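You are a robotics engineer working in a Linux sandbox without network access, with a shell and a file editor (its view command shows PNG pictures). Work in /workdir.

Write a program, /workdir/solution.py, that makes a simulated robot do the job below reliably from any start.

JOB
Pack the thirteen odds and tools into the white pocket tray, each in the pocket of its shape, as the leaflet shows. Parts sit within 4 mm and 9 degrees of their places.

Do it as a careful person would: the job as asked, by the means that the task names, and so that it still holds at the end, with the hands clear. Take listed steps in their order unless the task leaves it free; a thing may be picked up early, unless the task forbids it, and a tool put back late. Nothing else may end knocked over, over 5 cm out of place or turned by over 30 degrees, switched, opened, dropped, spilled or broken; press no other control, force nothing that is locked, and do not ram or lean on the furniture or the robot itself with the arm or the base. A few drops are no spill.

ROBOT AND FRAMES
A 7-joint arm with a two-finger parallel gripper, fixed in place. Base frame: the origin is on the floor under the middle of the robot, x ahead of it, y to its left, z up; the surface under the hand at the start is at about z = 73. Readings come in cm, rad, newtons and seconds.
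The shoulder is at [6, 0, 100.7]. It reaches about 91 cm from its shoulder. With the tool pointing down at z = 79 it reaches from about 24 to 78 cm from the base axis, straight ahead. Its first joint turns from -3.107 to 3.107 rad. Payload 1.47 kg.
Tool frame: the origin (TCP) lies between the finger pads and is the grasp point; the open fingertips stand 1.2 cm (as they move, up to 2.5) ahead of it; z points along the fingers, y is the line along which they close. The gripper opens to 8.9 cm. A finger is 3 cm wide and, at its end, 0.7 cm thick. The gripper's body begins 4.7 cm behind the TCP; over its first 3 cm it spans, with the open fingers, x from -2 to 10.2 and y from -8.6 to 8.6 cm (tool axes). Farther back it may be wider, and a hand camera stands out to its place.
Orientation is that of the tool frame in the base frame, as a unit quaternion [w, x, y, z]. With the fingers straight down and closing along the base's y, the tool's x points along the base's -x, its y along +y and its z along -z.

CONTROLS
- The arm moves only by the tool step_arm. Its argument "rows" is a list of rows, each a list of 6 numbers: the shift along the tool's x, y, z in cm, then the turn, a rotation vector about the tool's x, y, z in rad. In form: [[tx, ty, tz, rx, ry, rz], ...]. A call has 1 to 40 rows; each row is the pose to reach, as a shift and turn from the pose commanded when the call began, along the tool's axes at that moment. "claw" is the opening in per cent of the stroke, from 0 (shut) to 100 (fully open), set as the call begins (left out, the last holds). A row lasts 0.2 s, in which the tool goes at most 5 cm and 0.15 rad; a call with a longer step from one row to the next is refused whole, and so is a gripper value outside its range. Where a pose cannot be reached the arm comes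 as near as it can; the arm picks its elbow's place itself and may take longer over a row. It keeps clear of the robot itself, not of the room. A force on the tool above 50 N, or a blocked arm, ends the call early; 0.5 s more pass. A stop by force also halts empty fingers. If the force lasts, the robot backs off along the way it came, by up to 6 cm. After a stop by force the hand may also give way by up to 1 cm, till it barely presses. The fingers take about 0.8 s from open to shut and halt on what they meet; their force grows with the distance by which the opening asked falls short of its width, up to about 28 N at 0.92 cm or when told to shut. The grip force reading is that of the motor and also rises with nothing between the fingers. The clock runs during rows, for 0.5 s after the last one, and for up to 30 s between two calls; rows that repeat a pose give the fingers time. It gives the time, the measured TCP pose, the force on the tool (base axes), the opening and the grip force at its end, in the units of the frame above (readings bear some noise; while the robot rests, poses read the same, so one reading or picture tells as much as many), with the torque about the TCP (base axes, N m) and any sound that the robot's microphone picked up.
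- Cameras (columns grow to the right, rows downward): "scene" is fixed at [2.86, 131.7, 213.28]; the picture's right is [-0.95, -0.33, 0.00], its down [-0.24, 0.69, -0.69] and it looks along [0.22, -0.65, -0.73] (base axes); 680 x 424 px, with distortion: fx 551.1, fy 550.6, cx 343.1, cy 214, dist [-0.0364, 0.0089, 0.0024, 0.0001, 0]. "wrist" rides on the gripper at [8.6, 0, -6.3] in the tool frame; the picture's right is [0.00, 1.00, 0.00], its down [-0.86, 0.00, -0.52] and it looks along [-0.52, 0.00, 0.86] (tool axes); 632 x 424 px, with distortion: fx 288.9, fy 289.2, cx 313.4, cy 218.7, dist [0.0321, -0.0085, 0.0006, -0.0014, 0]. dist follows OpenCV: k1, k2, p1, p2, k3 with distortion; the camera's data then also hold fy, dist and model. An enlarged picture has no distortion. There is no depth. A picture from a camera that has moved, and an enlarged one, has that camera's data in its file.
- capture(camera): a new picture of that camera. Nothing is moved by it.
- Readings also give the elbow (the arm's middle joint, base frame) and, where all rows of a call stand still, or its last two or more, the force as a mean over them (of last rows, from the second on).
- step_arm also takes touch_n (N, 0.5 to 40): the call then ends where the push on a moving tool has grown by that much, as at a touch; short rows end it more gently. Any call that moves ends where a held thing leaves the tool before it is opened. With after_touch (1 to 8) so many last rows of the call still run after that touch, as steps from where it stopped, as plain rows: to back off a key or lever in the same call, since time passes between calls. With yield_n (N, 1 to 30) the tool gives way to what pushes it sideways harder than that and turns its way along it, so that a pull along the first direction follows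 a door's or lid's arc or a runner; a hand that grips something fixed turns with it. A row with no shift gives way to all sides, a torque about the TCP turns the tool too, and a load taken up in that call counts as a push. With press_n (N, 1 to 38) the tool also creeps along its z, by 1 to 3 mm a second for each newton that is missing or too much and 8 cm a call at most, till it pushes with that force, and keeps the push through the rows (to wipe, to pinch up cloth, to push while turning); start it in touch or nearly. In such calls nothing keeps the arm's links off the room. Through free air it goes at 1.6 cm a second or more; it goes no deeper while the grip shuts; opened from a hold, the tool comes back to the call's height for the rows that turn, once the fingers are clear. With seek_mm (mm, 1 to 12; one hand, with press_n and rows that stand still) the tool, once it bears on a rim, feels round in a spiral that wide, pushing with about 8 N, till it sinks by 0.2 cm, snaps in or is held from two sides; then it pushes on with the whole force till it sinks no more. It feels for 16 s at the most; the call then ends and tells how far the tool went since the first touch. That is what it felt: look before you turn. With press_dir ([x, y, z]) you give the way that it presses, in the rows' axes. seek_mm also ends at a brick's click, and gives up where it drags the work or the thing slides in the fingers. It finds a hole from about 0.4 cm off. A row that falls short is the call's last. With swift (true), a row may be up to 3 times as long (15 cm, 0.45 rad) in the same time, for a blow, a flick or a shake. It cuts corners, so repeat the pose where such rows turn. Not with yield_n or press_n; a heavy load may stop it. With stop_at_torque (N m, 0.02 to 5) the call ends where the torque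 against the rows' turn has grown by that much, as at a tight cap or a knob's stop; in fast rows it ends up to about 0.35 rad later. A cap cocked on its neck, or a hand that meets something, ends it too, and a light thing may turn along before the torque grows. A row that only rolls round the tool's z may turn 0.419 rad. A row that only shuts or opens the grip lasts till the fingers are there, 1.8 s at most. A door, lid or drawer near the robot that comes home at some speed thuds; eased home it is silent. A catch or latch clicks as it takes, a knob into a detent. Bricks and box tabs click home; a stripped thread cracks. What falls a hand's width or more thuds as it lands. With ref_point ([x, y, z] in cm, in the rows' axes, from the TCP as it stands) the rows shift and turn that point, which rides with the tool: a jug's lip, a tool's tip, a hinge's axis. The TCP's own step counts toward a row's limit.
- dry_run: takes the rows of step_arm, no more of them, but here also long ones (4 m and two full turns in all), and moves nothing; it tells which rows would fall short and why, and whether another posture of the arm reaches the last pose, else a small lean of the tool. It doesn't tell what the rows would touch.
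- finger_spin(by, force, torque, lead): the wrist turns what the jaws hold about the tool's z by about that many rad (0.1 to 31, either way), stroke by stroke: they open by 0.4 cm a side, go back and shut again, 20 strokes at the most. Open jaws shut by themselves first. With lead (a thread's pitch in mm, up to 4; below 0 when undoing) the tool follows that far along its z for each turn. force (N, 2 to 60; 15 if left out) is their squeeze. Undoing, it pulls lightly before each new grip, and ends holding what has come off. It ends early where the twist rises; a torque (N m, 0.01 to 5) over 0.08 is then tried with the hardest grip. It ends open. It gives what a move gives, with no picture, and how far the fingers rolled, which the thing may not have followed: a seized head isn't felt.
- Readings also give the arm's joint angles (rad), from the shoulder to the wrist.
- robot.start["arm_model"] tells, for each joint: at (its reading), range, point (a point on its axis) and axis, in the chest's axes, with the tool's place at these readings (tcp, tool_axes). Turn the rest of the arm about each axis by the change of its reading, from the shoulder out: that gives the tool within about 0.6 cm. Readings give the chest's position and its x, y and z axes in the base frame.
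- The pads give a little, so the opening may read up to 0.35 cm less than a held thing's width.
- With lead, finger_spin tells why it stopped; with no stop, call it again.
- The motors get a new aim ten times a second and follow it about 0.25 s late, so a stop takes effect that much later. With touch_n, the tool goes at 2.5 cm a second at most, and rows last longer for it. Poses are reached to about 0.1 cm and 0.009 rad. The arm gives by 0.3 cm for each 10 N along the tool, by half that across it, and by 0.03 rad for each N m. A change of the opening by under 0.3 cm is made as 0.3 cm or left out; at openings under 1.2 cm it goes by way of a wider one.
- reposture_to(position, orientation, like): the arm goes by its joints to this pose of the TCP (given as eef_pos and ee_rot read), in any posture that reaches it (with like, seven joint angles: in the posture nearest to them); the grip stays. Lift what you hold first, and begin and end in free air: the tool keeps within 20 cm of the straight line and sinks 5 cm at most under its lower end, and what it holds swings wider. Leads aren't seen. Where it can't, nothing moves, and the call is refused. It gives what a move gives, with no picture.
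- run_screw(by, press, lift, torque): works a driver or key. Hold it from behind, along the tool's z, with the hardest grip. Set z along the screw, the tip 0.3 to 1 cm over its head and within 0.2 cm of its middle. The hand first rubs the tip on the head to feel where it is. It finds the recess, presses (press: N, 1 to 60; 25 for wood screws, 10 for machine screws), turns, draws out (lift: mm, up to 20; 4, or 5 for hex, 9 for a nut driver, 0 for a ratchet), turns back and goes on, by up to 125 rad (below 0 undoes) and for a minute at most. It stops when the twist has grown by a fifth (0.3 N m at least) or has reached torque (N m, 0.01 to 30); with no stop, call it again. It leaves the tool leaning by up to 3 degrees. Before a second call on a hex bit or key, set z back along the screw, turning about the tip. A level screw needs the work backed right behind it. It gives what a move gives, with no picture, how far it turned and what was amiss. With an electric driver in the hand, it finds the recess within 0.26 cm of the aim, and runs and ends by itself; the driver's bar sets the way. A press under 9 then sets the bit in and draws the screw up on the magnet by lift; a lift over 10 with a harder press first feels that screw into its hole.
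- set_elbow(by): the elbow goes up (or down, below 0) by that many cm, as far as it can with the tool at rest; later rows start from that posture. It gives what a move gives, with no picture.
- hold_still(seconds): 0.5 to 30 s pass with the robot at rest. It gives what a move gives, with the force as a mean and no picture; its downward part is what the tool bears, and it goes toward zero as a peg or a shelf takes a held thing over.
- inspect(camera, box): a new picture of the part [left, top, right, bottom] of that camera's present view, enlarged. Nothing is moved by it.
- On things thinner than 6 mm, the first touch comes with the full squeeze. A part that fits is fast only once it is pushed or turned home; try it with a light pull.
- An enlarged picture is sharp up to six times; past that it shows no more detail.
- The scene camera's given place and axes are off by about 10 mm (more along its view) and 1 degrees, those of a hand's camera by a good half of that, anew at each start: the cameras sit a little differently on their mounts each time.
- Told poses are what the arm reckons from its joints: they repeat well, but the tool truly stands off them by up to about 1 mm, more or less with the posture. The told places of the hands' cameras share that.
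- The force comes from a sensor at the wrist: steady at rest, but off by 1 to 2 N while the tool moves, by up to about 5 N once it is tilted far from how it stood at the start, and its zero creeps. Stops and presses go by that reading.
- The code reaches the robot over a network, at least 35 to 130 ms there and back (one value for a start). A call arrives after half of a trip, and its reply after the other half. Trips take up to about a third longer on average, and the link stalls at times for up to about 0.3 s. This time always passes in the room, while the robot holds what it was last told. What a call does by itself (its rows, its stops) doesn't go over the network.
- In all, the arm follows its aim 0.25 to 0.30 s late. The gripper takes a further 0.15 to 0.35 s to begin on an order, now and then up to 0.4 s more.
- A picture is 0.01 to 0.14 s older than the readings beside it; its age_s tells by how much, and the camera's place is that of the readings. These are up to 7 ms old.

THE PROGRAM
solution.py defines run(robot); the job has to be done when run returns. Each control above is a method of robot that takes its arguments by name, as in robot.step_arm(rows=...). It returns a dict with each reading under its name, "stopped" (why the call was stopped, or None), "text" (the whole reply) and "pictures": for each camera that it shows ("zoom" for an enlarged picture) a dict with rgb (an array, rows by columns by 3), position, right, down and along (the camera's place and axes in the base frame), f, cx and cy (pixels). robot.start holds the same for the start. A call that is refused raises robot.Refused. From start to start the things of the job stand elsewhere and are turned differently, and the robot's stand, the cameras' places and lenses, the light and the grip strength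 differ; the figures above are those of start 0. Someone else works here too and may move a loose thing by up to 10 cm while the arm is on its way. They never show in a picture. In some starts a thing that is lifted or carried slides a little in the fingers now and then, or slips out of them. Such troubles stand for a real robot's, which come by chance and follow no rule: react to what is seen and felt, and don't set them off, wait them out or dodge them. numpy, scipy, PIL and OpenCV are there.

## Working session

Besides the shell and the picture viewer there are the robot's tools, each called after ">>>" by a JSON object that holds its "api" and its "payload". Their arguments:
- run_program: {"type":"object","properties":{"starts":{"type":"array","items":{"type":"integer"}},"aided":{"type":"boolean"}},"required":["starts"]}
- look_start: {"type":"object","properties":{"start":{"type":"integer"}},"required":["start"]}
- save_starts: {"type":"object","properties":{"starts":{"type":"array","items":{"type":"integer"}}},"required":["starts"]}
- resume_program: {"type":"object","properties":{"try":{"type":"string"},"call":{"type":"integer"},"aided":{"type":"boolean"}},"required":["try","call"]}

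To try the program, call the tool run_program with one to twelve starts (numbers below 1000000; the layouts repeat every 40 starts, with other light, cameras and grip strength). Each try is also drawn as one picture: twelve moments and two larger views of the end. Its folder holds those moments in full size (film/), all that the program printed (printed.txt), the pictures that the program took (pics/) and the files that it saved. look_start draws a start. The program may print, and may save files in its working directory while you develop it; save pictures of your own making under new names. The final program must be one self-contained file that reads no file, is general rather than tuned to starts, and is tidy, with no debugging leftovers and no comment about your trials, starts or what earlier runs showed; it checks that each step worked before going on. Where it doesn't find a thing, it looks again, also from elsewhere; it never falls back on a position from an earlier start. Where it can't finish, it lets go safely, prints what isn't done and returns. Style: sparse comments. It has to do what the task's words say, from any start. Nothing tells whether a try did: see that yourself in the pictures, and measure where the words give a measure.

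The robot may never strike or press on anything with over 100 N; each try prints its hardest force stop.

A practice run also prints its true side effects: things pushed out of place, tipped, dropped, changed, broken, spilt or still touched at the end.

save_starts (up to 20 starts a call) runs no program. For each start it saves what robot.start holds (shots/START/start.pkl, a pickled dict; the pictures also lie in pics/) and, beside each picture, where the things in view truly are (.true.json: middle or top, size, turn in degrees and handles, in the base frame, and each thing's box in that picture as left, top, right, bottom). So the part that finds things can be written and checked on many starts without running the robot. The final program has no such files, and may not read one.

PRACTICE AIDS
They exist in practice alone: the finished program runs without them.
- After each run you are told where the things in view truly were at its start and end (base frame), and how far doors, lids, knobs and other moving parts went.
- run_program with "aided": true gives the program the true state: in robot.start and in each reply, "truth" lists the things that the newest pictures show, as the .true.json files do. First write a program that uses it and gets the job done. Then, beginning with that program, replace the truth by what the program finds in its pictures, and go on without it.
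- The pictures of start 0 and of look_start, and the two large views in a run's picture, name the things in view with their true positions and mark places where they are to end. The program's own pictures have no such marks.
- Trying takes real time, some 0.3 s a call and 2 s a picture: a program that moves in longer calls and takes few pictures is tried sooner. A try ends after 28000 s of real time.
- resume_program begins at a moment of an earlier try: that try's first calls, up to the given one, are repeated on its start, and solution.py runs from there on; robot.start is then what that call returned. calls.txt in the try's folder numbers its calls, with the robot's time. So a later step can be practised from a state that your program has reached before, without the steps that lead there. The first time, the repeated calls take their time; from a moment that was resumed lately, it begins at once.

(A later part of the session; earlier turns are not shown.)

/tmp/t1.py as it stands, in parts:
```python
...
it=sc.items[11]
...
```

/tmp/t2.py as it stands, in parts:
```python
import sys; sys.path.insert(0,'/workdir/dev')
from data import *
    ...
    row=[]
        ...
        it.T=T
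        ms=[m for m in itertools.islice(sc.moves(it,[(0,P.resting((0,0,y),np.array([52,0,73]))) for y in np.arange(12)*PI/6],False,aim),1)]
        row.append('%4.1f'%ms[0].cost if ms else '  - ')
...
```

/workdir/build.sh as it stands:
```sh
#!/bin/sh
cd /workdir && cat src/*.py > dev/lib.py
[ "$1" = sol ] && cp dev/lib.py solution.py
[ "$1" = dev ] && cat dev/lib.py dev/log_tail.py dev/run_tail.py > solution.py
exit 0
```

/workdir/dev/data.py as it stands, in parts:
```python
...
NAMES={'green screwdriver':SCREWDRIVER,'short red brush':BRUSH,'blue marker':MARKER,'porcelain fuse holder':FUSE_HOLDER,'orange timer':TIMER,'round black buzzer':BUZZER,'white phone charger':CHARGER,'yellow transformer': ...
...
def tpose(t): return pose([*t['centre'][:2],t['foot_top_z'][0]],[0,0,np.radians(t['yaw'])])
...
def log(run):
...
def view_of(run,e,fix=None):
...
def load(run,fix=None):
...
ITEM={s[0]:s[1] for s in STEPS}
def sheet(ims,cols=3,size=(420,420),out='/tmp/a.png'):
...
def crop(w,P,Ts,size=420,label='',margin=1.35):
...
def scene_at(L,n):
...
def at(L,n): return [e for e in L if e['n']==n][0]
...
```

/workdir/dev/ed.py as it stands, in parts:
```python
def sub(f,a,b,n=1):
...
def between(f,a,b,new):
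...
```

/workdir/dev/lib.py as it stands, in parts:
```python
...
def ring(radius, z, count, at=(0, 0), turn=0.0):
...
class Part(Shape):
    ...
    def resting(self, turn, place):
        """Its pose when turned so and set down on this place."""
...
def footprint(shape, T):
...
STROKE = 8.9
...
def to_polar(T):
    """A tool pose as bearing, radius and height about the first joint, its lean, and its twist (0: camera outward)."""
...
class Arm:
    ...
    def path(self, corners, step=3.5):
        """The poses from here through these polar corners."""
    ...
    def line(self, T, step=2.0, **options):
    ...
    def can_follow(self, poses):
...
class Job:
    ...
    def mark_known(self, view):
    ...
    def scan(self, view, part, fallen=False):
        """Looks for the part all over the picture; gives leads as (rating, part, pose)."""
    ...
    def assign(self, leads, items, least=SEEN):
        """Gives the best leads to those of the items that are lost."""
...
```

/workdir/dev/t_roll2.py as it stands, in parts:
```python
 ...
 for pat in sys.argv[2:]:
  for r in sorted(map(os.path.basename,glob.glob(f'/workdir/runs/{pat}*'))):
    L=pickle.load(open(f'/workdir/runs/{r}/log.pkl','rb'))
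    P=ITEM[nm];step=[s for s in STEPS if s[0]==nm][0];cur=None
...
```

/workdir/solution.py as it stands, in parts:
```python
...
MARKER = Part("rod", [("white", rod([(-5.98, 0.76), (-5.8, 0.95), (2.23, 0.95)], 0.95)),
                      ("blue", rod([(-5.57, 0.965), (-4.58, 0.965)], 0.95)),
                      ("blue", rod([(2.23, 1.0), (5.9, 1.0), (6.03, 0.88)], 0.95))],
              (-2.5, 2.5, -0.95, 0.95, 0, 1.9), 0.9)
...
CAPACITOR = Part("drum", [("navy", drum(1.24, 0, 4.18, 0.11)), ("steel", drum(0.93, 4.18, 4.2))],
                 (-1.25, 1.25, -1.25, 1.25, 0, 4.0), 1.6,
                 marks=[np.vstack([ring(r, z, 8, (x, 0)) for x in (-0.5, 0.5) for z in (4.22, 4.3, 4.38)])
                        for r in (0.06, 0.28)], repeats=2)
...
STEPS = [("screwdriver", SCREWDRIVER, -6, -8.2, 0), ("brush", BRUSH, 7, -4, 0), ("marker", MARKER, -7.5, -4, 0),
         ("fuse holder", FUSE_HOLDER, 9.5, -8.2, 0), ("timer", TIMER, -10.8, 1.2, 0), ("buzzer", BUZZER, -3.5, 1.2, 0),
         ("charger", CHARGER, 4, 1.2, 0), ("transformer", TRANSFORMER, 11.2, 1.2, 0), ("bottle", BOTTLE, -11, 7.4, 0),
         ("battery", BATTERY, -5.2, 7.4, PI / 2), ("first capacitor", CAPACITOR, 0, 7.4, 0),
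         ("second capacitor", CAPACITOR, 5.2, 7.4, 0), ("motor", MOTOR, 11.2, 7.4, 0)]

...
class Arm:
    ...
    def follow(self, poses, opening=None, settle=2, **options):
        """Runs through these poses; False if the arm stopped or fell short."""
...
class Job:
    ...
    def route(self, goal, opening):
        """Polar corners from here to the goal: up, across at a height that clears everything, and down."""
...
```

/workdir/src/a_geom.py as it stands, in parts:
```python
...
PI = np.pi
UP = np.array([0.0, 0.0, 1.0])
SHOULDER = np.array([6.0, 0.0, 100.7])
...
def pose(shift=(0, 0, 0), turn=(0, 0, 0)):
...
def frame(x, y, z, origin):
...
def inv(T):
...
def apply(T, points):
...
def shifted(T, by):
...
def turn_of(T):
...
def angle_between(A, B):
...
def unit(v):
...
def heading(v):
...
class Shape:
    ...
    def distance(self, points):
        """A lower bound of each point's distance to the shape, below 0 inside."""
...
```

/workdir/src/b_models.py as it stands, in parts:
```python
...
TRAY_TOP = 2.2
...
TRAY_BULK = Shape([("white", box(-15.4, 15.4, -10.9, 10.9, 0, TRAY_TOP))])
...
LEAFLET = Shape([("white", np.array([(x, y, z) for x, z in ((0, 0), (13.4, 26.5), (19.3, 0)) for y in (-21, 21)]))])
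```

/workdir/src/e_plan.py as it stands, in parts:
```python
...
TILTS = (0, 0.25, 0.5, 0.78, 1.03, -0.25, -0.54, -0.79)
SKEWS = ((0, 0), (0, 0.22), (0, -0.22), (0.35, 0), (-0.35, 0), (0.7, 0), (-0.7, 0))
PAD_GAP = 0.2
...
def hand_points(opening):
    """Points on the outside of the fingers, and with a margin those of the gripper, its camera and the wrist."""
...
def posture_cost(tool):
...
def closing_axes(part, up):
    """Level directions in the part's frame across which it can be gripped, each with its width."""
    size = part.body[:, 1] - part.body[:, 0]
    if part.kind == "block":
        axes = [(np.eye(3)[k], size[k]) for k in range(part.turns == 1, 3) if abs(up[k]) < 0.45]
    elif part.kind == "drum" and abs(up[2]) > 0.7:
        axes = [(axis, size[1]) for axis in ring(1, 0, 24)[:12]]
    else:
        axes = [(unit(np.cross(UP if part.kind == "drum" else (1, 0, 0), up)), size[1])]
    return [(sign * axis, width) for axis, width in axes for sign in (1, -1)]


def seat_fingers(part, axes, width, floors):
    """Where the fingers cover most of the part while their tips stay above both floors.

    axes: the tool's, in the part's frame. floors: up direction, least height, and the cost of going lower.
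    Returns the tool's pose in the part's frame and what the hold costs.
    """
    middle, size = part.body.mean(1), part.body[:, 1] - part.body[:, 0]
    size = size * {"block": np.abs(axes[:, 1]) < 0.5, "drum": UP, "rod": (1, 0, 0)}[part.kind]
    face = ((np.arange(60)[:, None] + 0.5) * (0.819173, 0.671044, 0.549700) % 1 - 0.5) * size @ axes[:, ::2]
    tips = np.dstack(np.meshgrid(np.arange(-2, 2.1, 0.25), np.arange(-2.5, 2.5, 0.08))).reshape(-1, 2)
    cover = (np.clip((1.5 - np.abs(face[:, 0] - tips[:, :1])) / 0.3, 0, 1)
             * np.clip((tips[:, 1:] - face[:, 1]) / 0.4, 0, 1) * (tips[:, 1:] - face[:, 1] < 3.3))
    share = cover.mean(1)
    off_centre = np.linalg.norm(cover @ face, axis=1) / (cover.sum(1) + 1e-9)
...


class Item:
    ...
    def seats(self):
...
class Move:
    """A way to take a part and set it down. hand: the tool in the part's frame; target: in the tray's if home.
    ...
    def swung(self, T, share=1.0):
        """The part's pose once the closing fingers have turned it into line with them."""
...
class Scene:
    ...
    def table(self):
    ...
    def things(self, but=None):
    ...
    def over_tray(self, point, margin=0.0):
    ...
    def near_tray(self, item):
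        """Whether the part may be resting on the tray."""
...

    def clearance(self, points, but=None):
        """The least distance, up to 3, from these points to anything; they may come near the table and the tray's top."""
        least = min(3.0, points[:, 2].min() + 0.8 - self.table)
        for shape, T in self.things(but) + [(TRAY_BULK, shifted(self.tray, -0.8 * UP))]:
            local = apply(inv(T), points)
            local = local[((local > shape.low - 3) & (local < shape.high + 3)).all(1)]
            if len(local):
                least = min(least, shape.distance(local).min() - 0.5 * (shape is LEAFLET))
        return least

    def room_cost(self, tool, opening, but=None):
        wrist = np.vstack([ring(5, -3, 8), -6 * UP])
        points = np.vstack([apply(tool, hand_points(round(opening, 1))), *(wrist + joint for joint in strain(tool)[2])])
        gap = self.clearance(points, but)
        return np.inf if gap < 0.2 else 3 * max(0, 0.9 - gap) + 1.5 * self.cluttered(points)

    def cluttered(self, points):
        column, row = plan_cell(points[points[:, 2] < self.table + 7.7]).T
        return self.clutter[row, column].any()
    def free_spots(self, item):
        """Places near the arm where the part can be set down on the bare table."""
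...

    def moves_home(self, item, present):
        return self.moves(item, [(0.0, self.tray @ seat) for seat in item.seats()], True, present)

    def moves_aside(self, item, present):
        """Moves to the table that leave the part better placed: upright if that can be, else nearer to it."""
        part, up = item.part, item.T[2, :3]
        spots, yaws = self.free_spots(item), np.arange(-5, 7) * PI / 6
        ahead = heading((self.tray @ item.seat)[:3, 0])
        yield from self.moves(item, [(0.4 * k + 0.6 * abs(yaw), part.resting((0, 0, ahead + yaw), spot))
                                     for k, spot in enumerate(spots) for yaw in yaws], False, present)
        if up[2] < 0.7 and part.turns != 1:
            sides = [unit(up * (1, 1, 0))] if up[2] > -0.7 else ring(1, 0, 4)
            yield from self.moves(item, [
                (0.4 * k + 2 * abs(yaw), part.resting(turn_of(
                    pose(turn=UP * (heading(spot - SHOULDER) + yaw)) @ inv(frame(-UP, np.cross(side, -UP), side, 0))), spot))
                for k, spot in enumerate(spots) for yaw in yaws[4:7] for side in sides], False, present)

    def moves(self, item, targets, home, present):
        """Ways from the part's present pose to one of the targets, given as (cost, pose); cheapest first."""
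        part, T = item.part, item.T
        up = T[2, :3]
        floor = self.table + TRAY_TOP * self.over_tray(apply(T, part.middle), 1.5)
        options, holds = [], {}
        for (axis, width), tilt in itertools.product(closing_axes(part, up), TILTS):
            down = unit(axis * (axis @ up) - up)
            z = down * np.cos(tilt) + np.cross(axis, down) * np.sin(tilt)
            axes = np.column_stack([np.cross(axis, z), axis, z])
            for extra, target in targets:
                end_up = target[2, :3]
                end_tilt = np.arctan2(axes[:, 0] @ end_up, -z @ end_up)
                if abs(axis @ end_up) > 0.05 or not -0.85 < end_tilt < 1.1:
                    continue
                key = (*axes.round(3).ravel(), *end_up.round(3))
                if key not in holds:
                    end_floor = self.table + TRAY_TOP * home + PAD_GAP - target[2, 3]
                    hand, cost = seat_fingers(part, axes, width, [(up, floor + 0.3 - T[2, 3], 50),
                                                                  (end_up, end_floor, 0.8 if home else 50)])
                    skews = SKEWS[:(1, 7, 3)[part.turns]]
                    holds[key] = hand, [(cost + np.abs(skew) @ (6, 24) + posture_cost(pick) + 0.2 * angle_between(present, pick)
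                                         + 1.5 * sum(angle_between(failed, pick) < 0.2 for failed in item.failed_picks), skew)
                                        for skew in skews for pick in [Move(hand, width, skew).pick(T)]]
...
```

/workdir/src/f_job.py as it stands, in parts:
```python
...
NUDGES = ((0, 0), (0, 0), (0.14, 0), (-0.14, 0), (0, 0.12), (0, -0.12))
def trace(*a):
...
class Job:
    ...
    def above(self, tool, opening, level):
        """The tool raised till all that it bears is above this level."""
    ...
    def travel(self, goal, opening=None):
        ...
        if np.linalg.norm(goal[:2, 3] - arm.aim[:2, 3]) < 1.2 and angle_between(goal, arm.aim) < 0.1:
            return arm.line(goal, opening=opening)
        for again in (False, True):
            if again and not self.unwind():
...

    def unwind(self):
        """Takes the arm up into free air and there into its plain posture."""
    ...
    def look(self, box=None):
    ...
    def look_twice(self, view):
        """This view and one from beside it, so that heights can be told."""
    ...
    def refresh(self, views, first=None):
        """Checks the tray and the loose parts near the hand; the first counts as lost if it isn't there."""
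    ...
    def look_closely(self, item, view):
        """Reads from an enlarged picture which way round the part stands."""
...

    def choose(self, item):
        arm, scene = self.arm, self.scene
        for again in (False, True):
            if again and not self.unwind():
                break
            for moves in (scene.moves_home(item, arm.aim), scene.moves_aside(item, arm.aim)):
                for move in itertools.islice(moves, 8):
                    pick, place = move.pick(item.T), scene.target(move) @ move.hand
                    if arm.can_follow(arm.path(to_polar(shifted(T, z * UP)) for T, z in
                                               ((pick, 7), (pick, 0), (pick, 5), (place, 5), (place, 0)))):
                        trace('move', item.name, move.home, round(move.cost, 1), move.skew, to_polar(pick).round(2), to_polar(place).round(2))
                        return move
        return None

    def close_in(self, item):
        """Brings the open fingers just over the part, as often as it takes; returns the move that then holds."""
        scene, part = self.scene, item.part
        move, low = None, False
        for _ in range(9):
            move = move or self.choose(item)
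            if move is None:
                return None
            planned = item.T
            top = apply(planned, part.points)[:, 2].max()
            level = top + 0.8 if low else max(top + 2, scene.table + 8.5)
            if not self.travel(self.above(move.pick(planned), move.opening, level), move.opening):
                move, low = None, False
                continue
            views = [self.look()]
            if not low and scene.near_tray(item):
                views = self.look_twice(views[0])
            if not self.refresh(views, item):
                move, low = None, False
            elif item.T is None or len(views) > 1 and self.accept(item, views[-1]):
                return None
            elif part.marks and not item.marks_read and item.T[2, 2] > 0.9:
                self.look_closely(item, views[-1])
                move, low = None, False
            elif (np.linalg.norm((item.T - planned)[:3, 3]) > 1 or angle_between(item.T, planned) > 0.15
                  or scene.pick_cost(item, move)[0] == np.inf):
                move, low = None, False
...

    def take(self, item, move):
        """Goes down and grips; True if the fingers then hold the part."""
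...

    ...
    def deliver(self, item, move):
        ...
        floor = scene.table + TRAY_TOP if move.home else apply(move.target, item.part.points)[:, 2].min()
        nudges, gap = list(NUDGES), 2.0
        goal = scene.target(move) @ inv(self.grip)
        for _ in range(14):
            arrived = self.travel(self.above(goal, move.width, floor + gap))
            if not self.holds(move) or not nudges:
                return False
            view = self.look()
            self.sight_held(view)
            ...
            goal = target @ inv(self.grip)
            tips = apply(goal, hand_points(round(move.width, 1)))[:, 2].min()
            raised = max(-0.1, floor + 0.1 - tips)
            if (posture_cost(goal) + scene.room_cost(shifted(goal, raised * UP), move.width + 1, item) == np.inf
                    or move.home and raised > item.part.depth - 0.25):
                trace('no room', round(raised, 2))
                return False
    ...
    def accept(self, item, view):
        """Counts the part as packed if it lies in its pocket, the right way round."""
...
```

```bash
cd /workdir && cat > /tmp/e2.py <<'E'
import sys; sys.path.insert(0,'/workdir/dev')
from ed import *
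f='e_plan.py'
sub(f,'''    else:
        axes = [(unit(np.cross(UP if part.kind == "drum" else (1, 0, 0), up)), size[1])]
''','''    else:
        side = unit(np.cross(part.axis, up))
        axes = [(apply(pose(turn=lean * part.axis), side), size[1]) for lean in (0, 0.22, -0.22)[:1 + 2 * part.turns]]
''')
sub(f,'''    """Level directions in the part's frame across which it can be gripped, each with its width."""''',
'''    """Nearly level directions in the part's frame across which it can be gripped, each with its width."""''')
sub(f,'''size = size * {"block": np.abs(axes[:, 1]) < 0.5, "drum": UP, "rod": (1, 0, 0)}[part.kind]''',
'''size = size * (np.abs(axes[:, 1]) < 0.5 if part.kind == "block" else part.axis)''')
between(f,'    def clearance(self','    def room_cost(','''    def clearance(self, points, but=None):
        """The least distance, up to 3, from these points to anything; they may come near the table and the tray's top."""
        local = apply(inv(self.tray), points)
        over, beside = local[:, 2] - TRAY_TOP, (np.abs(local[:, :2]) - TRAY_BULK.high[:2]).max(1)
        least = min(3.0, local[:, 2].min() + 0.8, np.maximum(beside, over + 0.8 * (over > 0.03)).min())
        for shape, T in self.things(but):
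            local = apply(inv(T), points)
            local = local[((local > shape.low - 3) & (local < shape.high + 3)).all(1)]
            if len(local):
                least = min(least, shape.distance(local).min() - 0.5 * (shape is LEAFLET))
        return least

    def headroom(self, tool, width, home):
        """How far above this pose the tool must stay for the fingertips to keep off the tray or the table."""
        tips = apply(tool, hand_points(round(width, 1)))[:, 2].min()
        return max(-0.1, self.table + TRAY_TOP * home + 0.1 - tips)

''')
between(f,'    def moves_home(self',None,'''    def moves_home(self, item, present):
        return self.moves(item, item.T, [(0.0, self.tray @ seat) for seat in item.seats()], True, present)

    def moves_aside(self, item, present):
        """Moves to the table that leave the part better placed: upright, or else lying where it can be stood up."""
        part, up = item.part, item.T[2, :3]
        spots = list(enumerate(self.free_spots(item)))
        ahead = heading((self.tray @ item.seat)[:3, 0])
        standing = [(0.4 * k + 0.6 * abs(yaw), part.resting((0, 0, ahead + yaw), spot))
                    for k, spot in spots for yaw in np.arange(-5, 7) * PI / 6]
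        yield from self.moves(item, item.T, standing, False, present)
        if up[2] > 0.7 or part.turns == 1:
            return
        lying = [(0.4 * k, part.resting(turn_of(pose(turn=UP * (heading(spot - SHOULDER) + yaw))
                                                @ inv(frame(-UP, np.cross(UP, side), side, 0))), spot))
                 for k, spot in spots for yaw in (-1.57, -1.05, 1.05, 1.57)
                 for side in ([unit(up * (1, 1, 0))] if up[2] > -0.7 else ring(1, 0, 4))]
        useful = {}
        for move in self.moves(item, item.T, lying, False, present):
            if id(move.target) not in useful:
                useful[id(move.target)] = any(self.moves(item, move.target, standing, False, present))
            if useful[id(move.target)]:
                yield move

    def moves(self, item, T, targets, home, present):
        """Ways to bring the part from the pose T to one of the targets, given as (cost, pose); cheapest first."""
        part, up, middle = item.part, T[2, :3], apply(T, item.part.middle)
        floors = [self.table] * (not self.over_tray(middle)) + [self.table + TRAY_TOP] * int(self.over_tray(middle, 4))
        skews = [(turn, lean) for turn, lean in SKEWS if (not turn or part.turns == 1) and (not lean or part.kind == "block")]
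        options, holds = [], {}
        for (axis, width), tilt, floor in itertools.product(closing_axes(part, up), TILTS, floors):
            down = unit(axis * (axis @ up) - up)
            z = down * np.cos(tilt) + np.cross(axis, down) * np.sin(tilt)
            axes = np.column_stack([np.cross(axis, z), axis, z])
            for extra, target in targets:
                end_up = target[2, :3]
                end_tilt, end_lean = np.arctan2(axes[:, 0] @ end_up, -z @ end_up), abs(axis @ end_up)
                if end_lean > (0.3 if part.kind == "rod" and not home else 0.05) or not -0.85 < end_tilt < 1.1:
                    continue
                key = (floor, *axes.round(3).ravel(), *end_up.round(3))
                if key not in holds:
                    end_floor = self.table + TRAY_TOP * home + PAD_GAP - target[2, 3]
                    hand, cost = seat_fingers(part, axes, width, [(up, floor + 0.3 - T[2, 3], 50),
                                                                  (end_up, end_floor, 0.8 if home else 50)])
                    holds[key] = hand, [(cost + np.abs(skew) @ (6, 24) + posture_cost(pick) + 0.2 * angle_between(present, pick)
                                         + 1.5 * sum(angle_between(failed, pick) < 0.2 for failed in item.failed_picks), skew)
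                                        for skew in skews for pick in [Move(hand, width, skew).pick(T)]]
                hand, picks = holds[key]
                if min(picks)[0] < 30:
                    place = target @ hand
                    cost = (extra + posture_cost(place) + 0.1 * width + 0.1 * angle_between(T @ hand, place) + 16 * end_lean
                            + sum(abs(t) * (2.5 if t < 0 else 1.5) for t in (tilt, end_tilt)))
                    options += [(cost + more, Move(hand, width, skew, target, home)) for more, skew in picks
                                if cost + more < 30]
        options.sort(key=lambda option: option[0])
        ready, picks = [], {}
        for cost, move in options + [(np.inf, None)]:
            while ready and ready[0][0] <= cost:
                yield ready.pop(0)[1]
            if move is None:
                return
            key = id(move.hand), move.skew
            if key not in picks:
                picks[key] = self.pick_cost(item, T, move)
            more, move.opening = picks[key]
            if more < np.inf:
                place = move.target @ move.hand
                more += self.room_cost(shifted(place, self.headroom(place, move.width, home) * UP), move.width + 1.0, item)
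            if more < np.inf and (home or self.clearance(apply(move.target, part.surface[0]), item) > 0.7):
                move.cost = cost + more
                move.target = inv(self.tray) @ move.target if home else move.target
                ready = sorted(ready + [(cost + more, move)], key=lambda option: option[0])

    def pick_cost(self, item, T, move):
        """What closing in on the part costs, and how wide to open for it."""
        if any(move.skew) and min(self.clearance(apply(move.swung(T, share), item.part.surface[0]), item)
                                  for share in (0.5, 1)) < 0.4:
            return np.inf, STROKE
        plays = np.array([0.7] if move.skew[1] else [2.4, 1.6, 1.0])
        return min((self.room_cost(move.pick(T), opening, None if T is item.T else item) + 0.4 * k, opening)
                   for k, opening in enumerate(np.minimum(move.span + plays, STROKE)))
''')
f='f_job.py'
sub(f,'scene.pick_cost(item, move)[0]','scene.pick_cost(item, item.T, move)[0]')
sub(f,'''            tips = apply(goal, hand_points(round(move.width, 1)))[:, 2].min()
            raised = max(-0.1, floor + 0.1 - tips)
''','''            raised = scene.headroom(goal, move.width, move.home)
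''')
E
python /tmp/e2.py && ./build.sh && cat dev/t_plan.py && sed -i 's/sc.moves(it,\[/sc.moves(it,it.T,[/' /tmp/t2.py && time python /tmp/t1.py 2>&1 | head -12
```

```text
from data import *
import time,os
if not os.path.exists('dev/leaf.pkl'):
    out={}
    for s in range(40):
        st=pickle.load(open(f'shots/{s}/start.pkl','rb'));tray=tpose([t for t in layout(s) if 'tray' in t['name']][0])
        w=View(st['pictures']['scene']);f=fit_pose(w,TRAY,tray,(2,2,1,.01,.01,.05),3)
        w.pose=tray@inv(f.T)@w.pose;w.cover(w.known,apply(tray,TRAY_BULK.points))
        out[s]=find_leaflet([w],tray)
    for run in glob.glob('runs/009*'):
        for t in load(run[5:])[1]:
            if t['name']=='leaflet':
                s=int(run.split('start')[1]);LT=tpose(t)@pose((0,-9.65,0),(0,0,PI/2));print(s,(inv(LT)@out[s])[:2,3]);out[s]=LT
    pickle.dump(out,open('dev/leaf.pkl','wb'))
leaf=pickle.load(open('dev/leaf.pkl','rb'))
def scene_of(s):
    S=Scene();tr=layout(s)
    S.tray=tpose([t for t in tr if 'tray' in t['name']][0]);S.leaflet=leaf[s]
    S.clutter=np.zeros(PLAN.shape[:2],np.uint8);S.room=S.clutter.copy()
    for t in tr:
        for it in S.items:
            if NAMES.get(t['name']) is it.part and it.T is None: it.T=tpose(t);it.marks_read=it.part.repeats>0;break
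    pts=np.vstack([apply(T,P.points) for P,T in S.things()[:-1]+[(TRAY_BULK,S.tray)]])
    cv2.fillConvexPoly(S.room,cv2.convexHull(plan_cell(pts).astype(np.int32)),1)
    return S
def show(m,it): 
    p=m.pick(it.T);return f"c{m.cost:.1f} tilt{np.degrees(np.arcsin(p[2,0])):.0f} skew{m.skew} open{m.opening-m.span:.1f} spare{strain(p)[0]:.1f} tw{strain(p)[1]:.1f} tipz{apply(p,hand_points(round(m.width,1)))[:,2].min()-73:.2f}"
if __name__=='__main__':
  tt=[]
  for s in range(40) if len(sys.argv)<2 else map(int,sys.argv[1:]):
    S=scene_of(s);pres=from_polar([0,40,90,0,0,0])
    for it in S.items:
        if it.T is None: continue
        r=np.hypot(*(it.T[:2,3]-SHOULDER[:2]));line=[]
        for k in range(3):
            t0=time.time();m=next(S.moves_home(it,pres),None) or next(S.moves_aside(it,pres),None);tt.append(time.time()-t0)
            if m is None: line.append('NONE');break
            line.append(('home ' if m.home else 'aside ')+show(m,it))
            if m.home: break
            it.T=m.target
        if len(line)>1 or m is None or m.cost>9 or len(sys.argv)>1: print(s,it.name,round(r),' | '.join(line))
        it.T=S.tray@it.seat;it.packed=True
  print(np.mean(tt),np.max(tt))
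[[ 0.3   0.   -0.95 64.11]
 [-0.95 -0.   -0.3  19.18]
 [-0.    1.    0.   74.07]
 [ 0.    0.    0.    1.  ]] [53.026 41.966 73.028]
home 0
4.1 [ 0.32 59.19 76.13 -0.   -0.   -0.02] [ 0.32 59.02 76.33 -0.   -0.   -1.05] [-0.  1. -0.]
4.1 [ 0.32 59.19 76.13 -0.   -0.   -0.02] [ 0.32 59.02 76.33  0.   -0.    1.05] [-0.  1. -0.]
4.1 [ 0.32 59.19 76.13 -0.   -0.   -0.02] [ 0.32 58.98 76.33 -0.   -0.   -1.57] [-0.  1.  0.]
4.1 [ 0.32 59.19 76.13 -0.   -0.   -0.02] [ 0.32 58.98 76.33  0.   -0.    1.57] [-0.  1.  0.]
4.5 [ 0.32 59.19 76.13 -0.   -0.   -0.02] [ 0.2  58.69 76.33  0.   -0.    1.05] [-0.  1.  0.]
4.5 [ 0.32 59.19 76.13 -0.   -0.   -0.02] [ 0.2  58.69 76.33 -0.   -0.   -1.05] [-0.  1. -0.]
4.5 [ 0.32 59.19 76.13 -0.   -0.   -0.02] [ 0.2  58.64 76.33  0.   -0.    1.57] [-0.  1.  0.]
real	0m1.837s
user	0m2.046s
sys	0m0.060s
```

```bash
cd /workdir && time python dev/t_plan.py 2>&1 | sed 's/spare//g; s/open/o/g; s/skew(0, 0) //g; s/tipz/z/g' | cut -c1-200 | grep -v "^[0-9]* [a-z ]*[0-9]* home" | head -60
```

```text
26 bottle 62 NONE
0.1450450101564097 0.6815540790557861
real	1m15.529s
user	1m14.425s
sys	0m0.126s
```

```bash
cd /workdir && python dev/t_plan.py 2>&1 | sed 's/spare//g; s/open/o/g; s/skew(0, 0) //g; s/tipz/z/g' | cut -c1-140 | head -50; grep "move bottle" runs/014_start26/trace.txt; grep -h "move marker\|no room" runs/014_start21/trace.txt runs/014_start7/trace.txt
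```

```text
23 brush 75 home c9.0 tilt29 skew(0.35, 0) o2.4 2.3 tw1.4 z0.70
26 bottle 62 NONE
32 brush 81 home c11.5 tilt45 skew(-0.7, 0) o2.4 3.7 tw1.3 z0.69
36 brush 81 home c10.6 tilt45 skew(-0.35, 0) o2.4 0.9 tw1.4 z0.68
0.1423714646073275 0.5383694171905518
232 move bottle True 2.9 (0, 0) [ 0.71 62.25 77.36  0.   -0.01 -1.38] [ 0.68 53.96 78.04 -0.   -0.   -1.46]
82 move marker True 7.9 (0, 0) [ 1.13 71.66 76.09  0.23 -0.11  1.14] [ 1.   47.9  77.36  0.25 -0.04  1.42]
94 no room 0.69
105 move marker True 8.5 (0, 0) [ 1.13 71.68 76.14  0.45 -0.21  1.14] [ 1.   47.85 77.51  0.5  -0.08  1.42]
117 no room 0.66
128 move marker True 8.7 (0, 0) [ 1.14 71.76 76.11  0.23 -0.11 -2.01] [ 1.01 47.93 77.5   0.26 -0.04 -1.73]
80 move marker True 8.4 (0, 0) [ 1.1  73.67 76.21  0.19 -0.17  0.85] [ 0.61 66.71 77.48 -0.26 -0.   -1.56]
92 no room 0.76
103 move marker True 8.8 (0, 0) [ 1.09 73.67 76.38  0.38 -0.33  0.85] [ 0.61 66.63 77.64 -0.5  -0.   -1.56]
```

```bash
cd /workdir && cat > /tmp/e3.py <<'E'
import sys; sys.path.insert(0,'/workdir/dev')
from ed import *
f='e_plan.py'
sub(f,'''            if more < np.inf:
                place = move.target @ move.hand
                more += self.room_cost(shifted(place, self.headroom(place, move.width, home) * UP), move.width + 1.0, item)
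''','''            if more < np.inf:
                more += self.place_cost(item, move.target @ move.hand, move, 0.35)
''')
sub(f,'''    def pick_cost(self''','''    def place_cost(self, item, tool, move, least):
        """What letting go at this pose costs; by then the part has to be at least so deep in its pocket."""
        raised = self.headroom(tool, move.width, move.home)
        if move.home and item.part.depth - raised < least:
            return np.inf
        return self.room_cost(shifted(tool, raised * UP), move.width + 1.0, item)

    def pick_cost(self''')
f='f_job.py'
sub(f,'''            if (posture_cost(goal) + scene.room_cost(shifted(goal, raised * UP), move.width + 1, item) == np.inf
                    or move.home and raised > item.part.depth - 0.25):
''','''            if posture_cost(goal) + scene.place_cost(item, goal, move, 0.2) == np.inf:
''')
sub(f,'''            return arm.line(goal, opening=opening)
        for again''','''            guard = {"touch_n": 6} if self.held and goal[2, 3] < arm.aim[2, 3] else {}
            return arm.line(goal, opening=opening, **guard)
        for again''')
sub(f,'''        nudges, gap = list(NUDGES), 2.0
''','''        nudges, gap = list(NUDGES), 2.0 if all(other.T is not None for other in scene.items) else 6.0
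''')
sub(f,'''            if not self.holds(move) or not nudges:
                return False
            view = self.look()''','''            if not self.holds(move) or not nudges or arm.stopped:
                return False
            view = self.look()''')
between(f,'    def choose(self','    def take(self','''    def choose(self, item):
        arm, scene = self.arm, self.scene
        for again in (False, True):
            move = None
            for moves in (scene.moves_home(item, arm.aim), scene.moves_aside(item, arm.aim)):
                for move in itertools.islice(moves, 8):
                    pick, place = move.pick(item.T), scene.target(move) @ move.hand
                    if arm.can_follow(arm.path(to_polar(shifted(T, z * UP)) for T, z in
                                               ((pick, 7), (pick, 0), (pick, 5), (place, 5), (place, 0)))):
                        trace('move', item.name, move.home, round(move.cost, 1), move.skew, to_polar(pick).round(2), to_polar(place).round(2))
                        return move
            if again or move is None or not self.unwind():
                trace('no move', item.name, item.T[:3, 3].round(1), item.T[2, :3].round(2))
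                return None

    def close_in(self, item):
        """Brings the open fingers just over the part, as often as it takes; returns the move that then holds."""
        scene, part = self.scene, item.part
        move, low = None, False
        for _ in range(9):
            move = move or self.choose(item)
            if move is None:
                return None
            planned = item.T
            top = apply(planned, part.points)[:, 2].max()
            level = top + 0.8 if low else max(top + 2, scene.table + 8.5)
            if not self.travel(self.above(move.pick(planned), move.opening, level), move.opening):
                move, low = None, False
                continue
            views = [self.look()]
            if not low and scene.near_tray(item):
                views = self.look_twice(views[0])
            if not self.refresh(views, item):
                move, low = None, False
            elif item.T is None or len(views) > 1 and self.accept(item, views[-1]):
                return None
            elif part.marks and not item.marks_read and item.T[2, 2] > 0.9:
                self.look_closely(item, views[-1])
                move, low = None, False
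            elif np.linalg.norm((item.T - planned)[:3, 3]) > 1 or angle_between(item.T, planned) > 0.15:
                move, low = None, False
            elif scene.pick_cost(item, item.T, move)[0] == np.inf:
                move, low = None, True
            elif low:
                return move
            else:
                low = True
        return None

''')
E
python /tmp/e3.py && ./build.sh && python dev/t_plan.py 2>&1 | sed 's/spare//g; s/open/o/g; s/skew(0, 0) //g; s/tipz/z/g' | cut -c1-170 | head -50; grep -h -A12 "move brush True" runs/01[34]*/trace.txt | grep lowered | awk '{printf "%s ", $7}'
```

```text
7 marker 74 aside c4.3 tilt14 o2.4 2.7 tw1.0 z0.33 | home c3.3 tilt0 o2.4 13.8 tw1.3 z0.63
20 marker 77 aside c4.8 tilt29 o2.4 4.4 tw0.8 z0.31 | home c3.6 tilt0 o2.4 18.2 tw0.6 z0.63
21 marker 72 aside c3.8 tilt14 o2.4 3.2 tw1.3 z0.33 | home c3.3 tilt0 o2.4 13.0 tw2.0 z0.63
23 brush 75 home c9.0 tilt29 skew(0.35, 0) o2.4 2.3 tw1.4 z0.70
26 bottle 62 NONE
28 marker 72 aside c3.2 tilt14 o2.4 4.5 tw0.9 z0.33 | home c3.2 tilt0 o2.4 20.4 tw1.9 z0.63
31 marker 64 aside c5.3 tilt14 o1.0 9.8 tw1.6 z0.33 | home c3.3 tilt0 o2.4 20.1 tw1.8 z0.63
32 brush 81 home c11.5 tilt45 skew(-0.7, 0) o2.4 3.7 tw1.3 z0.69
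36 brush 81 home c10.6 tilt45 skew(-0.35, 0) o2.4 0.9 tw1.4 z0.68
0.13504945614058775 0.48031163215637207
-0.1 -0.1 -0.1 -0.03 -0.09 0.22 -0.04 0.27 -0.01 0.16 
```

```bash
cd /workdir && cat > dev/x_drop.py <<'E'


def hooks(job):
    rng = np.random.default_rng(int(abs(job.arm.joints[0]) * 1e4) + SEED)
    done, deliver = set(), job.deliver

    def dropping(item, move):
        arm, scene = job.arm, job.scene
        if not move.home or item.name in done or (ONLY and item.name not in ONLY):
            return deliver(item, move)
        done.add(item.name)
        goal = job.above(scene.target(move) @ inv(job.grip), move.width, scene.table + TRAY_TOP + 2)
        poses = arm.path(job.route(goal, arm.opening))
        n = int(len(poses) * rng.uniform(0.3, 0.95))
        arm.follow(poses[:max(n - 1, 1)], settle=0)
        arm.follow((poses[max(n - 1, 1):] + poses[-1:] * 3)[:3], move.width + 1.0, settle=0)
        arm.slipped_at = arm.tool
        trace('DROP', item.name, apply(arm.tool @ job.grip, item.part.middle).round(1))
        return False
    job.deliver = dropping


SEED, ONLY = 0, ()
E
cat > dev/drops.py <<'E'
import sys,os; sys.path.insert(0,'/workdir/dev')
from data import *
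tot=ok=0
for pat in sys.argv[1:]:
 for r in sorted(map(os.path.basename,glob.glob(f'/workdir/runs/{pat}*'))):
  L=pickle.load(open(f'/workdir/runs/{r}/log.pkl','rb'))
  tr=[(e['n'],t) for e in L for t in e.get('trace',())]
  ev=[(n,t[1]) for n,t in tr if t[0]=='slipped']
  trays=[(e['n'],tpose(t)) for e in L if e['call']=='capture' for t in e['out'].get('truth') or () if 'tray' in t['name']]
  print(r)
  for n,nm in ev:
    P=ITEM[nm];k=[s[0] for s in STEPS].index(nm)
    later=[s[0] for s in STEPS[k+1:]]
    end=min([m for m,t in tr if m>n and t[0] in('move','no move') and t[1] in later]+[L[-1]['n']])
    tray=[T for m,T in trays if m<=n][-1];seat=tray@pose((*STEPS[k][2:4],TRAY_TOP-P.depth));mid=apply(seat,P.middle)
    seen=[(e['n'],t) for e in L if n+3<=e['n'] and e['call']=='capture' for t in e['out'].get('truth') or () if NAMES.get(t['name']) is P]
    was=[s for e in L if e['n']<=n for s in e.get('steps',())][-1][3]['items']
    if P is CAPACITOR:
        o=was['first capacitor' if k==11 else 'second capacitor'][0]
        if o is not None: seen=[(m,t) for m,t in seen if np.linalg.norm(t['centre']-apply(o,P.middle))>1]
    if not seen: print('  ',n,nm,'never seen');tot+=1;continue
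    t=seen[0][1];loc=apply(inv(tray),t['centre']);u=[t for m,t in seen if m<=end]
    tray2=[T for m,T in trays if m<=end][-1];mid=apply(tray2@inv(tray),mid)
    good=bool(u) and np.linalg.norm(u[-1]['centre']-mid)<.4 and (u[-1]['tilt']<8 or P is MARKER)
    c=lambda k:sum(n<=m<end and t[0]==k for m,t in tr)
    tot+=1;ok+=good
    print('  ','ok  ' if good else 'FAIL',n,nm[:11].ljust(11),'at',loc.round(1),'tilt',t['tilt'],'calls',end-n,{k:c(k) for k in('found','move','no move','lowered','no room','short') if c(k)>(k in('found','move','lowered'))})
print(ok,'/',tot)
E
./build.sh dev; cat dev/x_drop.py >> solution.py
```

```text
(no output)
```

>>> {"api": "run_program", "payload": {"starts": [3,17,21], "aided": true}}

```text
start 3: the program ran to its end; ended at 901 s after 716 calls; force stops 0; side effects: none; picture: runs/016_start3/film.png
truly, at the start (base frame, cm): white pocket tray middle [43.1, 26.5, 74.1], turned -49.0 degrees; green screwdriver middle [21.5, 44.3, 74.2], turned 145.0 degrees; short red brush middle [83.5, 9.9, 73.9], turned 160.0 degrees; blue marker middle [36.1, 56.7, 74.0], turned -14.0 degrees; porcelain fuse holder middle [64.7, 1.5, 74.2], turned 74.0 degrees; orange timer middle [55.9, -9.6, 74.5], turned -59.0 degrees; round black buzzer middle [72.6, 21.0, 74.0], turned -98.0 degrees; white phone charger middle [37.5, 7.2, 74.4], turned -57.0 degrees; yellow transformer middle [71.2, 12.5, 74.8], turned -146.0 degrees; dark red scent bottle middle [51.0, 44.3, 76.4], turned 160.0 degrees; teal block battery middle [18.5, 25.9, 75.4], turned -73.0 degrees; tall blue capacitor middle [32.6, 45.6, 75.1], turned -50.0 degrees; tall blue capacitor middle [58.5, 32.6, 75.1], turned -128.0 degrees; round silver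 motor middle [14.4, 29.9, 75.6], turned -125.0 degrees
truly, at the end (base frame, cm): white pocket tray middle [43.2, 26.6, 74.1], turned -49.0 degrees; green screwdriver middle [33.0, 25.7, 75.1], turned -49.0 degrees; short red brush middle [44.9, 18.7, 75.3], turned -48.0 degrees; blue marker middle [35.2, 29.3, 75.3], turned -49.0 degrees; porcelain fuse holder middle [43.3, 14.1, 75.2], turned 132.0 degrees; orange timer middle [36.9, 35.4, 75.6], turned 9.0 degrees; round black buzzer middle [41.9, 30.0, 75.2], turned -110.0 degrees; white phone charger middle [46.7, 24.3, 75.4], turned -49.0 degrees; yellow transformer middle [51.5, 19.0, 75.7], turned 131.0 degrees; dark red scent bottle middle [41.5, 39.8, 77.0], turned -48.0 degrees; teal block battery middle [38.9, 28.7, 76.5], turned 21.0 degrees; tall blue capacitor middle [48.7, 31.5, 75.7], turned 132.0 degrees; tall blue capacitor middle [52.0, 27.5, 75.7], turned 143.0 degrees; round silver motor middle [25.2, 33.5, 74.6], turned -74.0 degrees; leaflet middle [66.5, 52.2, 86.3], turned -38.0 degrees; stub aerial middle [6.7, 52.0, 76.5], turned -45.0 degrees
Not done: battery, motor
cpu 78 calls 716

start 17: the program ran to its end; ended at 2907 s after 2241 calls; force stops 0; side effects: none; picture: runs/016_start17/film.png
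truly, at the start (base frame, cm): white pocket tray middle [50.6, 26.9, 74.1], turned 126.0 degrees; green screwdriver middle [26.7, 51.1, 74.2], turned 28.0 degrees; short red brush middle [46.5, 3.4, 73.9], turned -80.0 degrees; blue marker middle [32.4, 45.8, 74.0], turned -133.0 degrees; porcelain fuse holder middle [60.5, -1.3, 74.2], turned 54.0 degrees; orange timer middle [67.3, 7.1, 74.5], turned -99.0 degrees; round black buzzer middle [84.2, 16.2, 74.0], turned 35.0 degrees; white phone charger middle [24.9, 24.2, 74.4], turned -110.0 degrees; yellow transformer middle [68.2, -5.4, 74.8], turned -94.0 degrees; dark red scent bottle middle [22.5, 35.6, 76.4], turned 23.0 degrees; teal block battery middle [34.3, 42.4, 75.4], turned -131.0 degrees; tall blue capacitor middle [34.8, 11.1, 75.1], turned -70.0 degrees; round silver motor middle [28.3, 16.8, 75.6], turned 168.0 degrees
truly, at the end (base frame, cm): white pocket tray middle [50.9, 26.4, 74.1], turned 127.0 degrees; green screwdriver middle [60.9, 26.6, 75.1], turned 127.0 degrees; short red brush middle [45.9, 8.2, 74.3], turned -35.0 degrees; blue marker middle [58.6, 23.0, 75.3], turned 127.0 degrees; porcelain fuse holder middle [51.7, 38.9, 75.2], turned 127.0 degrees; orange timer middle [56.3, 17.2, 75.6], turned -113.0 degrees; round black buzzer middle [52.0, 23.0, 75.2], turned -16.0 degrees; white phone charger middle [47.5, 28.8, 75.4], turned 129.0 degrees; yellow transformer middle [43.0, 34.6, 75.7], turned -54.0 degrees; dark red scent bottle middle [52.2, 14.8, 77.3], turned 1.0 degrees; teal block battery middle [44.7, 31.2, 76.5], turned 166.0 degrees; tall blue capacitor middle [45.0, 22.0, 75.7], turned 124.0 degrees; tall blue capacitor middle [41.9, 26.0, 75.7], turned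 -52.0 degrees; round silver motor middle [38.6, 32.0, 76.7], turned 172.0 degrees; leaflet middle [71.2, 47.5, 86.3], turned -40.0 degrees
Not done: brush, bottle, battery, motor
cpu 453 calls 2241

start 21: the program ran to its end; ended at 1946 s after 1539 calls; force stops 0; side effects: none; picture: runs/016_start21/film.png
truly, at the start (base frame, cm): white pocket tray middle [39.9, 38.4, 74.1], turned -41.0 degrees; green screwdriver middle [20.3, 68.9, 74.2], turned -143.0 degrees; short red brush middle [61.4, 16.2, 73.9], turned -24.0 degrees; blue marker middle [36.3, 64.9, 74.0], turned -50.0 degrees; porcelain fuse holder middle [30.3, 23.3, 74.2], turned -66.0 degrees; orange timer middle [65.2, 30.5, 74.5], turned -26.0 degrees; round black buzzer middle [53.2, 49.0, 74.0], turned -177.0 degrees; white phone charger middle [3.2, 52.7, 74.4], turned -126.0 degrees; yellow transformer middle [51.1, 16.2, 74.8], turned -71.0 degrees; dark red scent bottle middle [36.1, 74.8, 76.4], turned 49.0 degrees; teal block battery middle [12.9, 60.0, 75.4], turned 62.0 degrees; tall blue capacitor middle [21.5, 33.0, 75.1], turned -34.0 degrees; tall blue capacitor middle [59.1, 41.6, 75.1], turned 167.0 degrees; round silver motor middle [16.0, 39.9, 75.6], turned 110.0 degrees; stub aerial middle [-0.4, 66.1, 76.5], turned -45.0 degrees; brass thumb nut middle [-11.0, 68.2, 73.7], turned -45.0 degrees
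truly, at the end (base frame, cm): white pocket tray middle [39.2, 39.5, 74.1], turned -41.0 degrees; green screwdriver middle [27.2, 50.4, 74.2], turned -125.0 degrees; short red brush middle [41.9, 31.8, 75.3], turned -42.0 degrees; blue marker middle [30.8, 41.5, 75.3], turned -41.0 degrees; porcelain fuse holder middle [40.9, 27.1, 75.2], turned -41.0 degrees; orange timer middle [31.9, 47.6, 75.6], turned -11.0 degrees; round black buzzer middle [37.2, 42.8, 75.2], turned 171.0 degrees; white phone charger middle [43.0, 37.6, 75.4], turned -41.0 degrees; yellow transformer middle [48.4, 33.0, 75.7], turned -42.0 degrees; dark red scent bottle middle [35.9, 52.4, 77.0], turned 139.0 degrees; teal block battery middle [40.2, 48.5, 76.0], turned 49.0 degrees; tall blue capacitor middle [48.1, 41.6, 75.7], turned 174.0 degrees; tall blue capacitor middle [44.0, 45.1, 75.7], turned -43.0 degrees; round silver motor middle [44.9, 40.9, 76.8], turned 53.0 degrees; leaflet middle [62.5, 63.7, 86.3], turned -51.0 degrees; stub aerial middle [-0.4, 66.1, 76.5], turned -45.0 degrees
Not done: screwdriver, second capacitor, motor
cpu 205 calls 1539
```

```bash
cd /workdir && python dev/drops.py 016
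```

```text
016_start17
   ok   39 screwdriver at [-1.7 -7.2  3.4] tilt 0 calls 39 {}
   FAIL 89 brush       at [-12.4  14.8   1.3] tilt 90 calls 18 {'no move': 11}
   ok   118 marker      at [29.6 -7.6  1. ] tilt 120 calls 31 {}
   ok   170 fuse holder at [ 1.5 -2.7  3.4] tilt 0 calls 35 {}
   ok   221 timer       at [-25.5  -1.7   1.5] tilt 0 calls 39 {'move': 2}
   ok   271 buzzer      at [-22.2  -8.5   1. ] tilt 0 calls 34 {}
   ok   320 charger     at [6.4 4.9 3.6] tilt 0 calls 122 {'found': 4, 'move': 5}
   ok   453 transformer at [-22.2  21.5   1.5] tilt 90 calls 37 {'move': 2, 'lowered': 2}
   FAIL 501 bottle      at [-10.9   5.8   4.3] tilt 90 calls 21 {'no move': 11}
   FAIL 537 battery     at [ 7.9 -0.5  3.5] tilt 90 calls 197 {'move': 11}
   ok   749 first capac at [1.5 8.2 4.3] tilt 0 calls 50 {'move': 2}
   ok   815 second capa at [3.7 9.4 4.3] tilt 0 calls 50 {'move': 2}
   FAIL 876 motor       at [11.9  6.5  3.7] tilt 55 calls 1365 {'found': 21, 'move': 34, 'no move': 25}
016_start21
   FAIL 39 screwdriver at [-16.6   0.    1.9] tilt 135 calls 60 {'found': 2, 'move': 4, 'no move': 8, 'short': 5}
   ok   110 brush       at [13.3 -3.6  3.1] tilt 0 calls 39 {}
   ok   180 marker      at [-12.7   1.5   3.1] tilt 90 calls 39 {}
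   ok   230 fuse holder at [  4.4 -18.3   1.2] tilt 0 calls 31 {}
   ok   276 timer       at [-3.1  2.8  3.7] tilt 0 calls 47 {'move': 2}
   ok   334 buzzer      at [-3.7  1.2  2.2] tilt 0 calls 8 {}
   FAIL 357 charger     at [-20.1  -2.1   1.8] tilt 90 calls 54 {'move': 3, 'lowered': 2}
   ok   422 transformer at [18.9 -3.   1.8] tilt 0 calls 31 {}
   ok   464 bottle      at [-11.4  13.6   2.1] tilt 90 calls 51 {'move': 2, 'lowered': 2}
   ok   530 battery     at [-28.8  -5.7   1.3] tilt 90 calls 58 {'move': 3, 'lowered': 2}
   ok   604 first capac at [ 5.1 15.2  1.3] tilt 90 calls 233 {'found': 5, 'move': 9, 'lowered': 4}
   FAIL 852 second capa at [-14.1 -20.5   1.3] tilt 90 calls 400 {'found': 10, 'move': 12, 'lowered': 3, 'short': 1}
   FAIL 1263 motor       at [3.4 4.8 3.8] tilt 90 calls 276 {'found': 5, 'move': 3, 'no move': 43}
016_start3
   FAIL 39 screwdriver at [-20.9   2.    1.2] tilt 90 calls 35 {}
   ok   85 brush       at [20.   3.2  0.9] tilt 0 calls 31 {}
   ok   127 marker      at [-7.4 -4.1  2.3] tilt 27 calls 8 {}
   ok   146 fuse holder at [ 20.1 -10.4   1.2] tilt 0 calls 31 {}
   ok   192 timer       at [5.8 1.8 3.7] tilt 0 calls 43 {'move': 2}
   ok   246 buzzer      at [-0.7  4.4  3.2] tilt 0 calls 39 {}
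   ok   300 charger     at [ 12.4 -12.9   1.4] tilt 0 calls 43 {'move': 2}
   ok   354 transformer at [25.3 10.   1.8] tilt 0 calls 31 {}
   ok   396 bottle      at [-6.6 13.   2.1] tilt 70 calls 62 {'move': 3, 'lowered': 2}
   FAIL 473 battery     at [-4.4 -1.9  3.5] tilt 90 calls 25 {'no move': 11}
   ok   514 first capac at [-2.8  6.1  3.5] tilt 90 calls 113 {'move': 6, 'lowered': 4}
   ok   643 second capa at [5.1 7.2 2.7] tilt 0 calls 8 {}
   FAIL 662 motor       at [-17.   -9.1   1.6] tilt 90 calls 54 {'no move': 35}
28 / 39
```

```bash
cd /workdir; cat > dev/why.py <<'E'
import sys,os; sys.path.insert(0,'/workdir/dev')
from data import *
def case(r,n,nm):
    L=log(r);sc=scene_at(L,n);it=[i for i in sc.items if i.name==nm][0]
    f=[t for e in L if e['n']<=n+3 for t in e.get('trace',()) if t[0]=='found' and t[1]==nm]
    e=[e for e in L if e['n']<=n and 'mount' in e][-1];w=view_of(r,e)
    j=Job.__new__(Job);j.scene=sc;j.mark_known(w)
    first=scene_at(L,40)
    cv2.fillConvexPoly(sc.room,cv2.convexHull(np.vstack([footprint(s,T) for s,T in first.things()+[(TRAY_BULK,first.tray)] if s is not LEAFLET])),1)
    return L,sc,it,w,j,e
if __name__=='__main__':
  ims=[]
  for r,n,nm in (('016_start17',89,'brush'),('016_start17',501,'bottle'),('016_start17',537,'battery'),('016_start17',876,'motor'),('016_start21',39,'screwdriver'),('016_start21',1263,'motor'),('016_start3',473,'battery'),('016_start3',662,'motor'),('016_start21',852,'second capacitor')):
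    L=log(r);m=[e['n'] for e in L if e['n']>n and any(t[0]=='found' for t in e.get('trace',()))][0]
    L,sc,it,w,j,e=case(r,m,nm);it.T=None;j.assign(j.scan(w,it.part,True),[it],.3)
    print(r,m,nm,[t[2:] for t in at(L,m)['trace'] if t[0]=='found'])
    if it.T is not None: ims.append(crop(w,it.part,[it.T],400,f'{r[4:]} {m}',2.6))
  sheet(ims,3,(400,400))
E
python dev/why.py
```

```text
016_start17 95 brush [(np.float64(0.66), array([45.9,  8.1, 74.4]), array([ 0., -1.,  0.]))]
016_start17 510 bottle [(np.float64(0.58), array([52.3, 14.5, 77.3]), array([1., 0., 0.]))]
016_start17 558 battery [(np.float64(0.68), array([46.5, 33.1, 76.1]), array([ 1.,  0., -0.]))]
016_start17 925 motor [(np.float64(0.31), array([52.6, 23.9, 77.6]), array([0.2, 0.1, 1. ]))]
016_start21 45 screwdriver [(np.float64(0.8), array([27.5, 49.4, 75.2]), array([ 0.2, -0. ,  1. ]))]
016_start21 1269 motor [(np.float64(0.72), array([44.9, 40.8, 76.6]), array([-0.,  1.,  0.]))]
016_start3 479 battery [(np.float64(0.5), array([39. , 28.5, 76.1]), array([-0.2,  1. , -0.1]))]
016_start3 668 motor [(np.float64(0.68), array([25.3, 33.5, 74.5]), array([0., 1., 0.]))]
016_start21 858 second capacitor [(np.float64(0.7), array([15.2, 33.4, 74.2]), array([ 0.,  1., -0.]))]
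```

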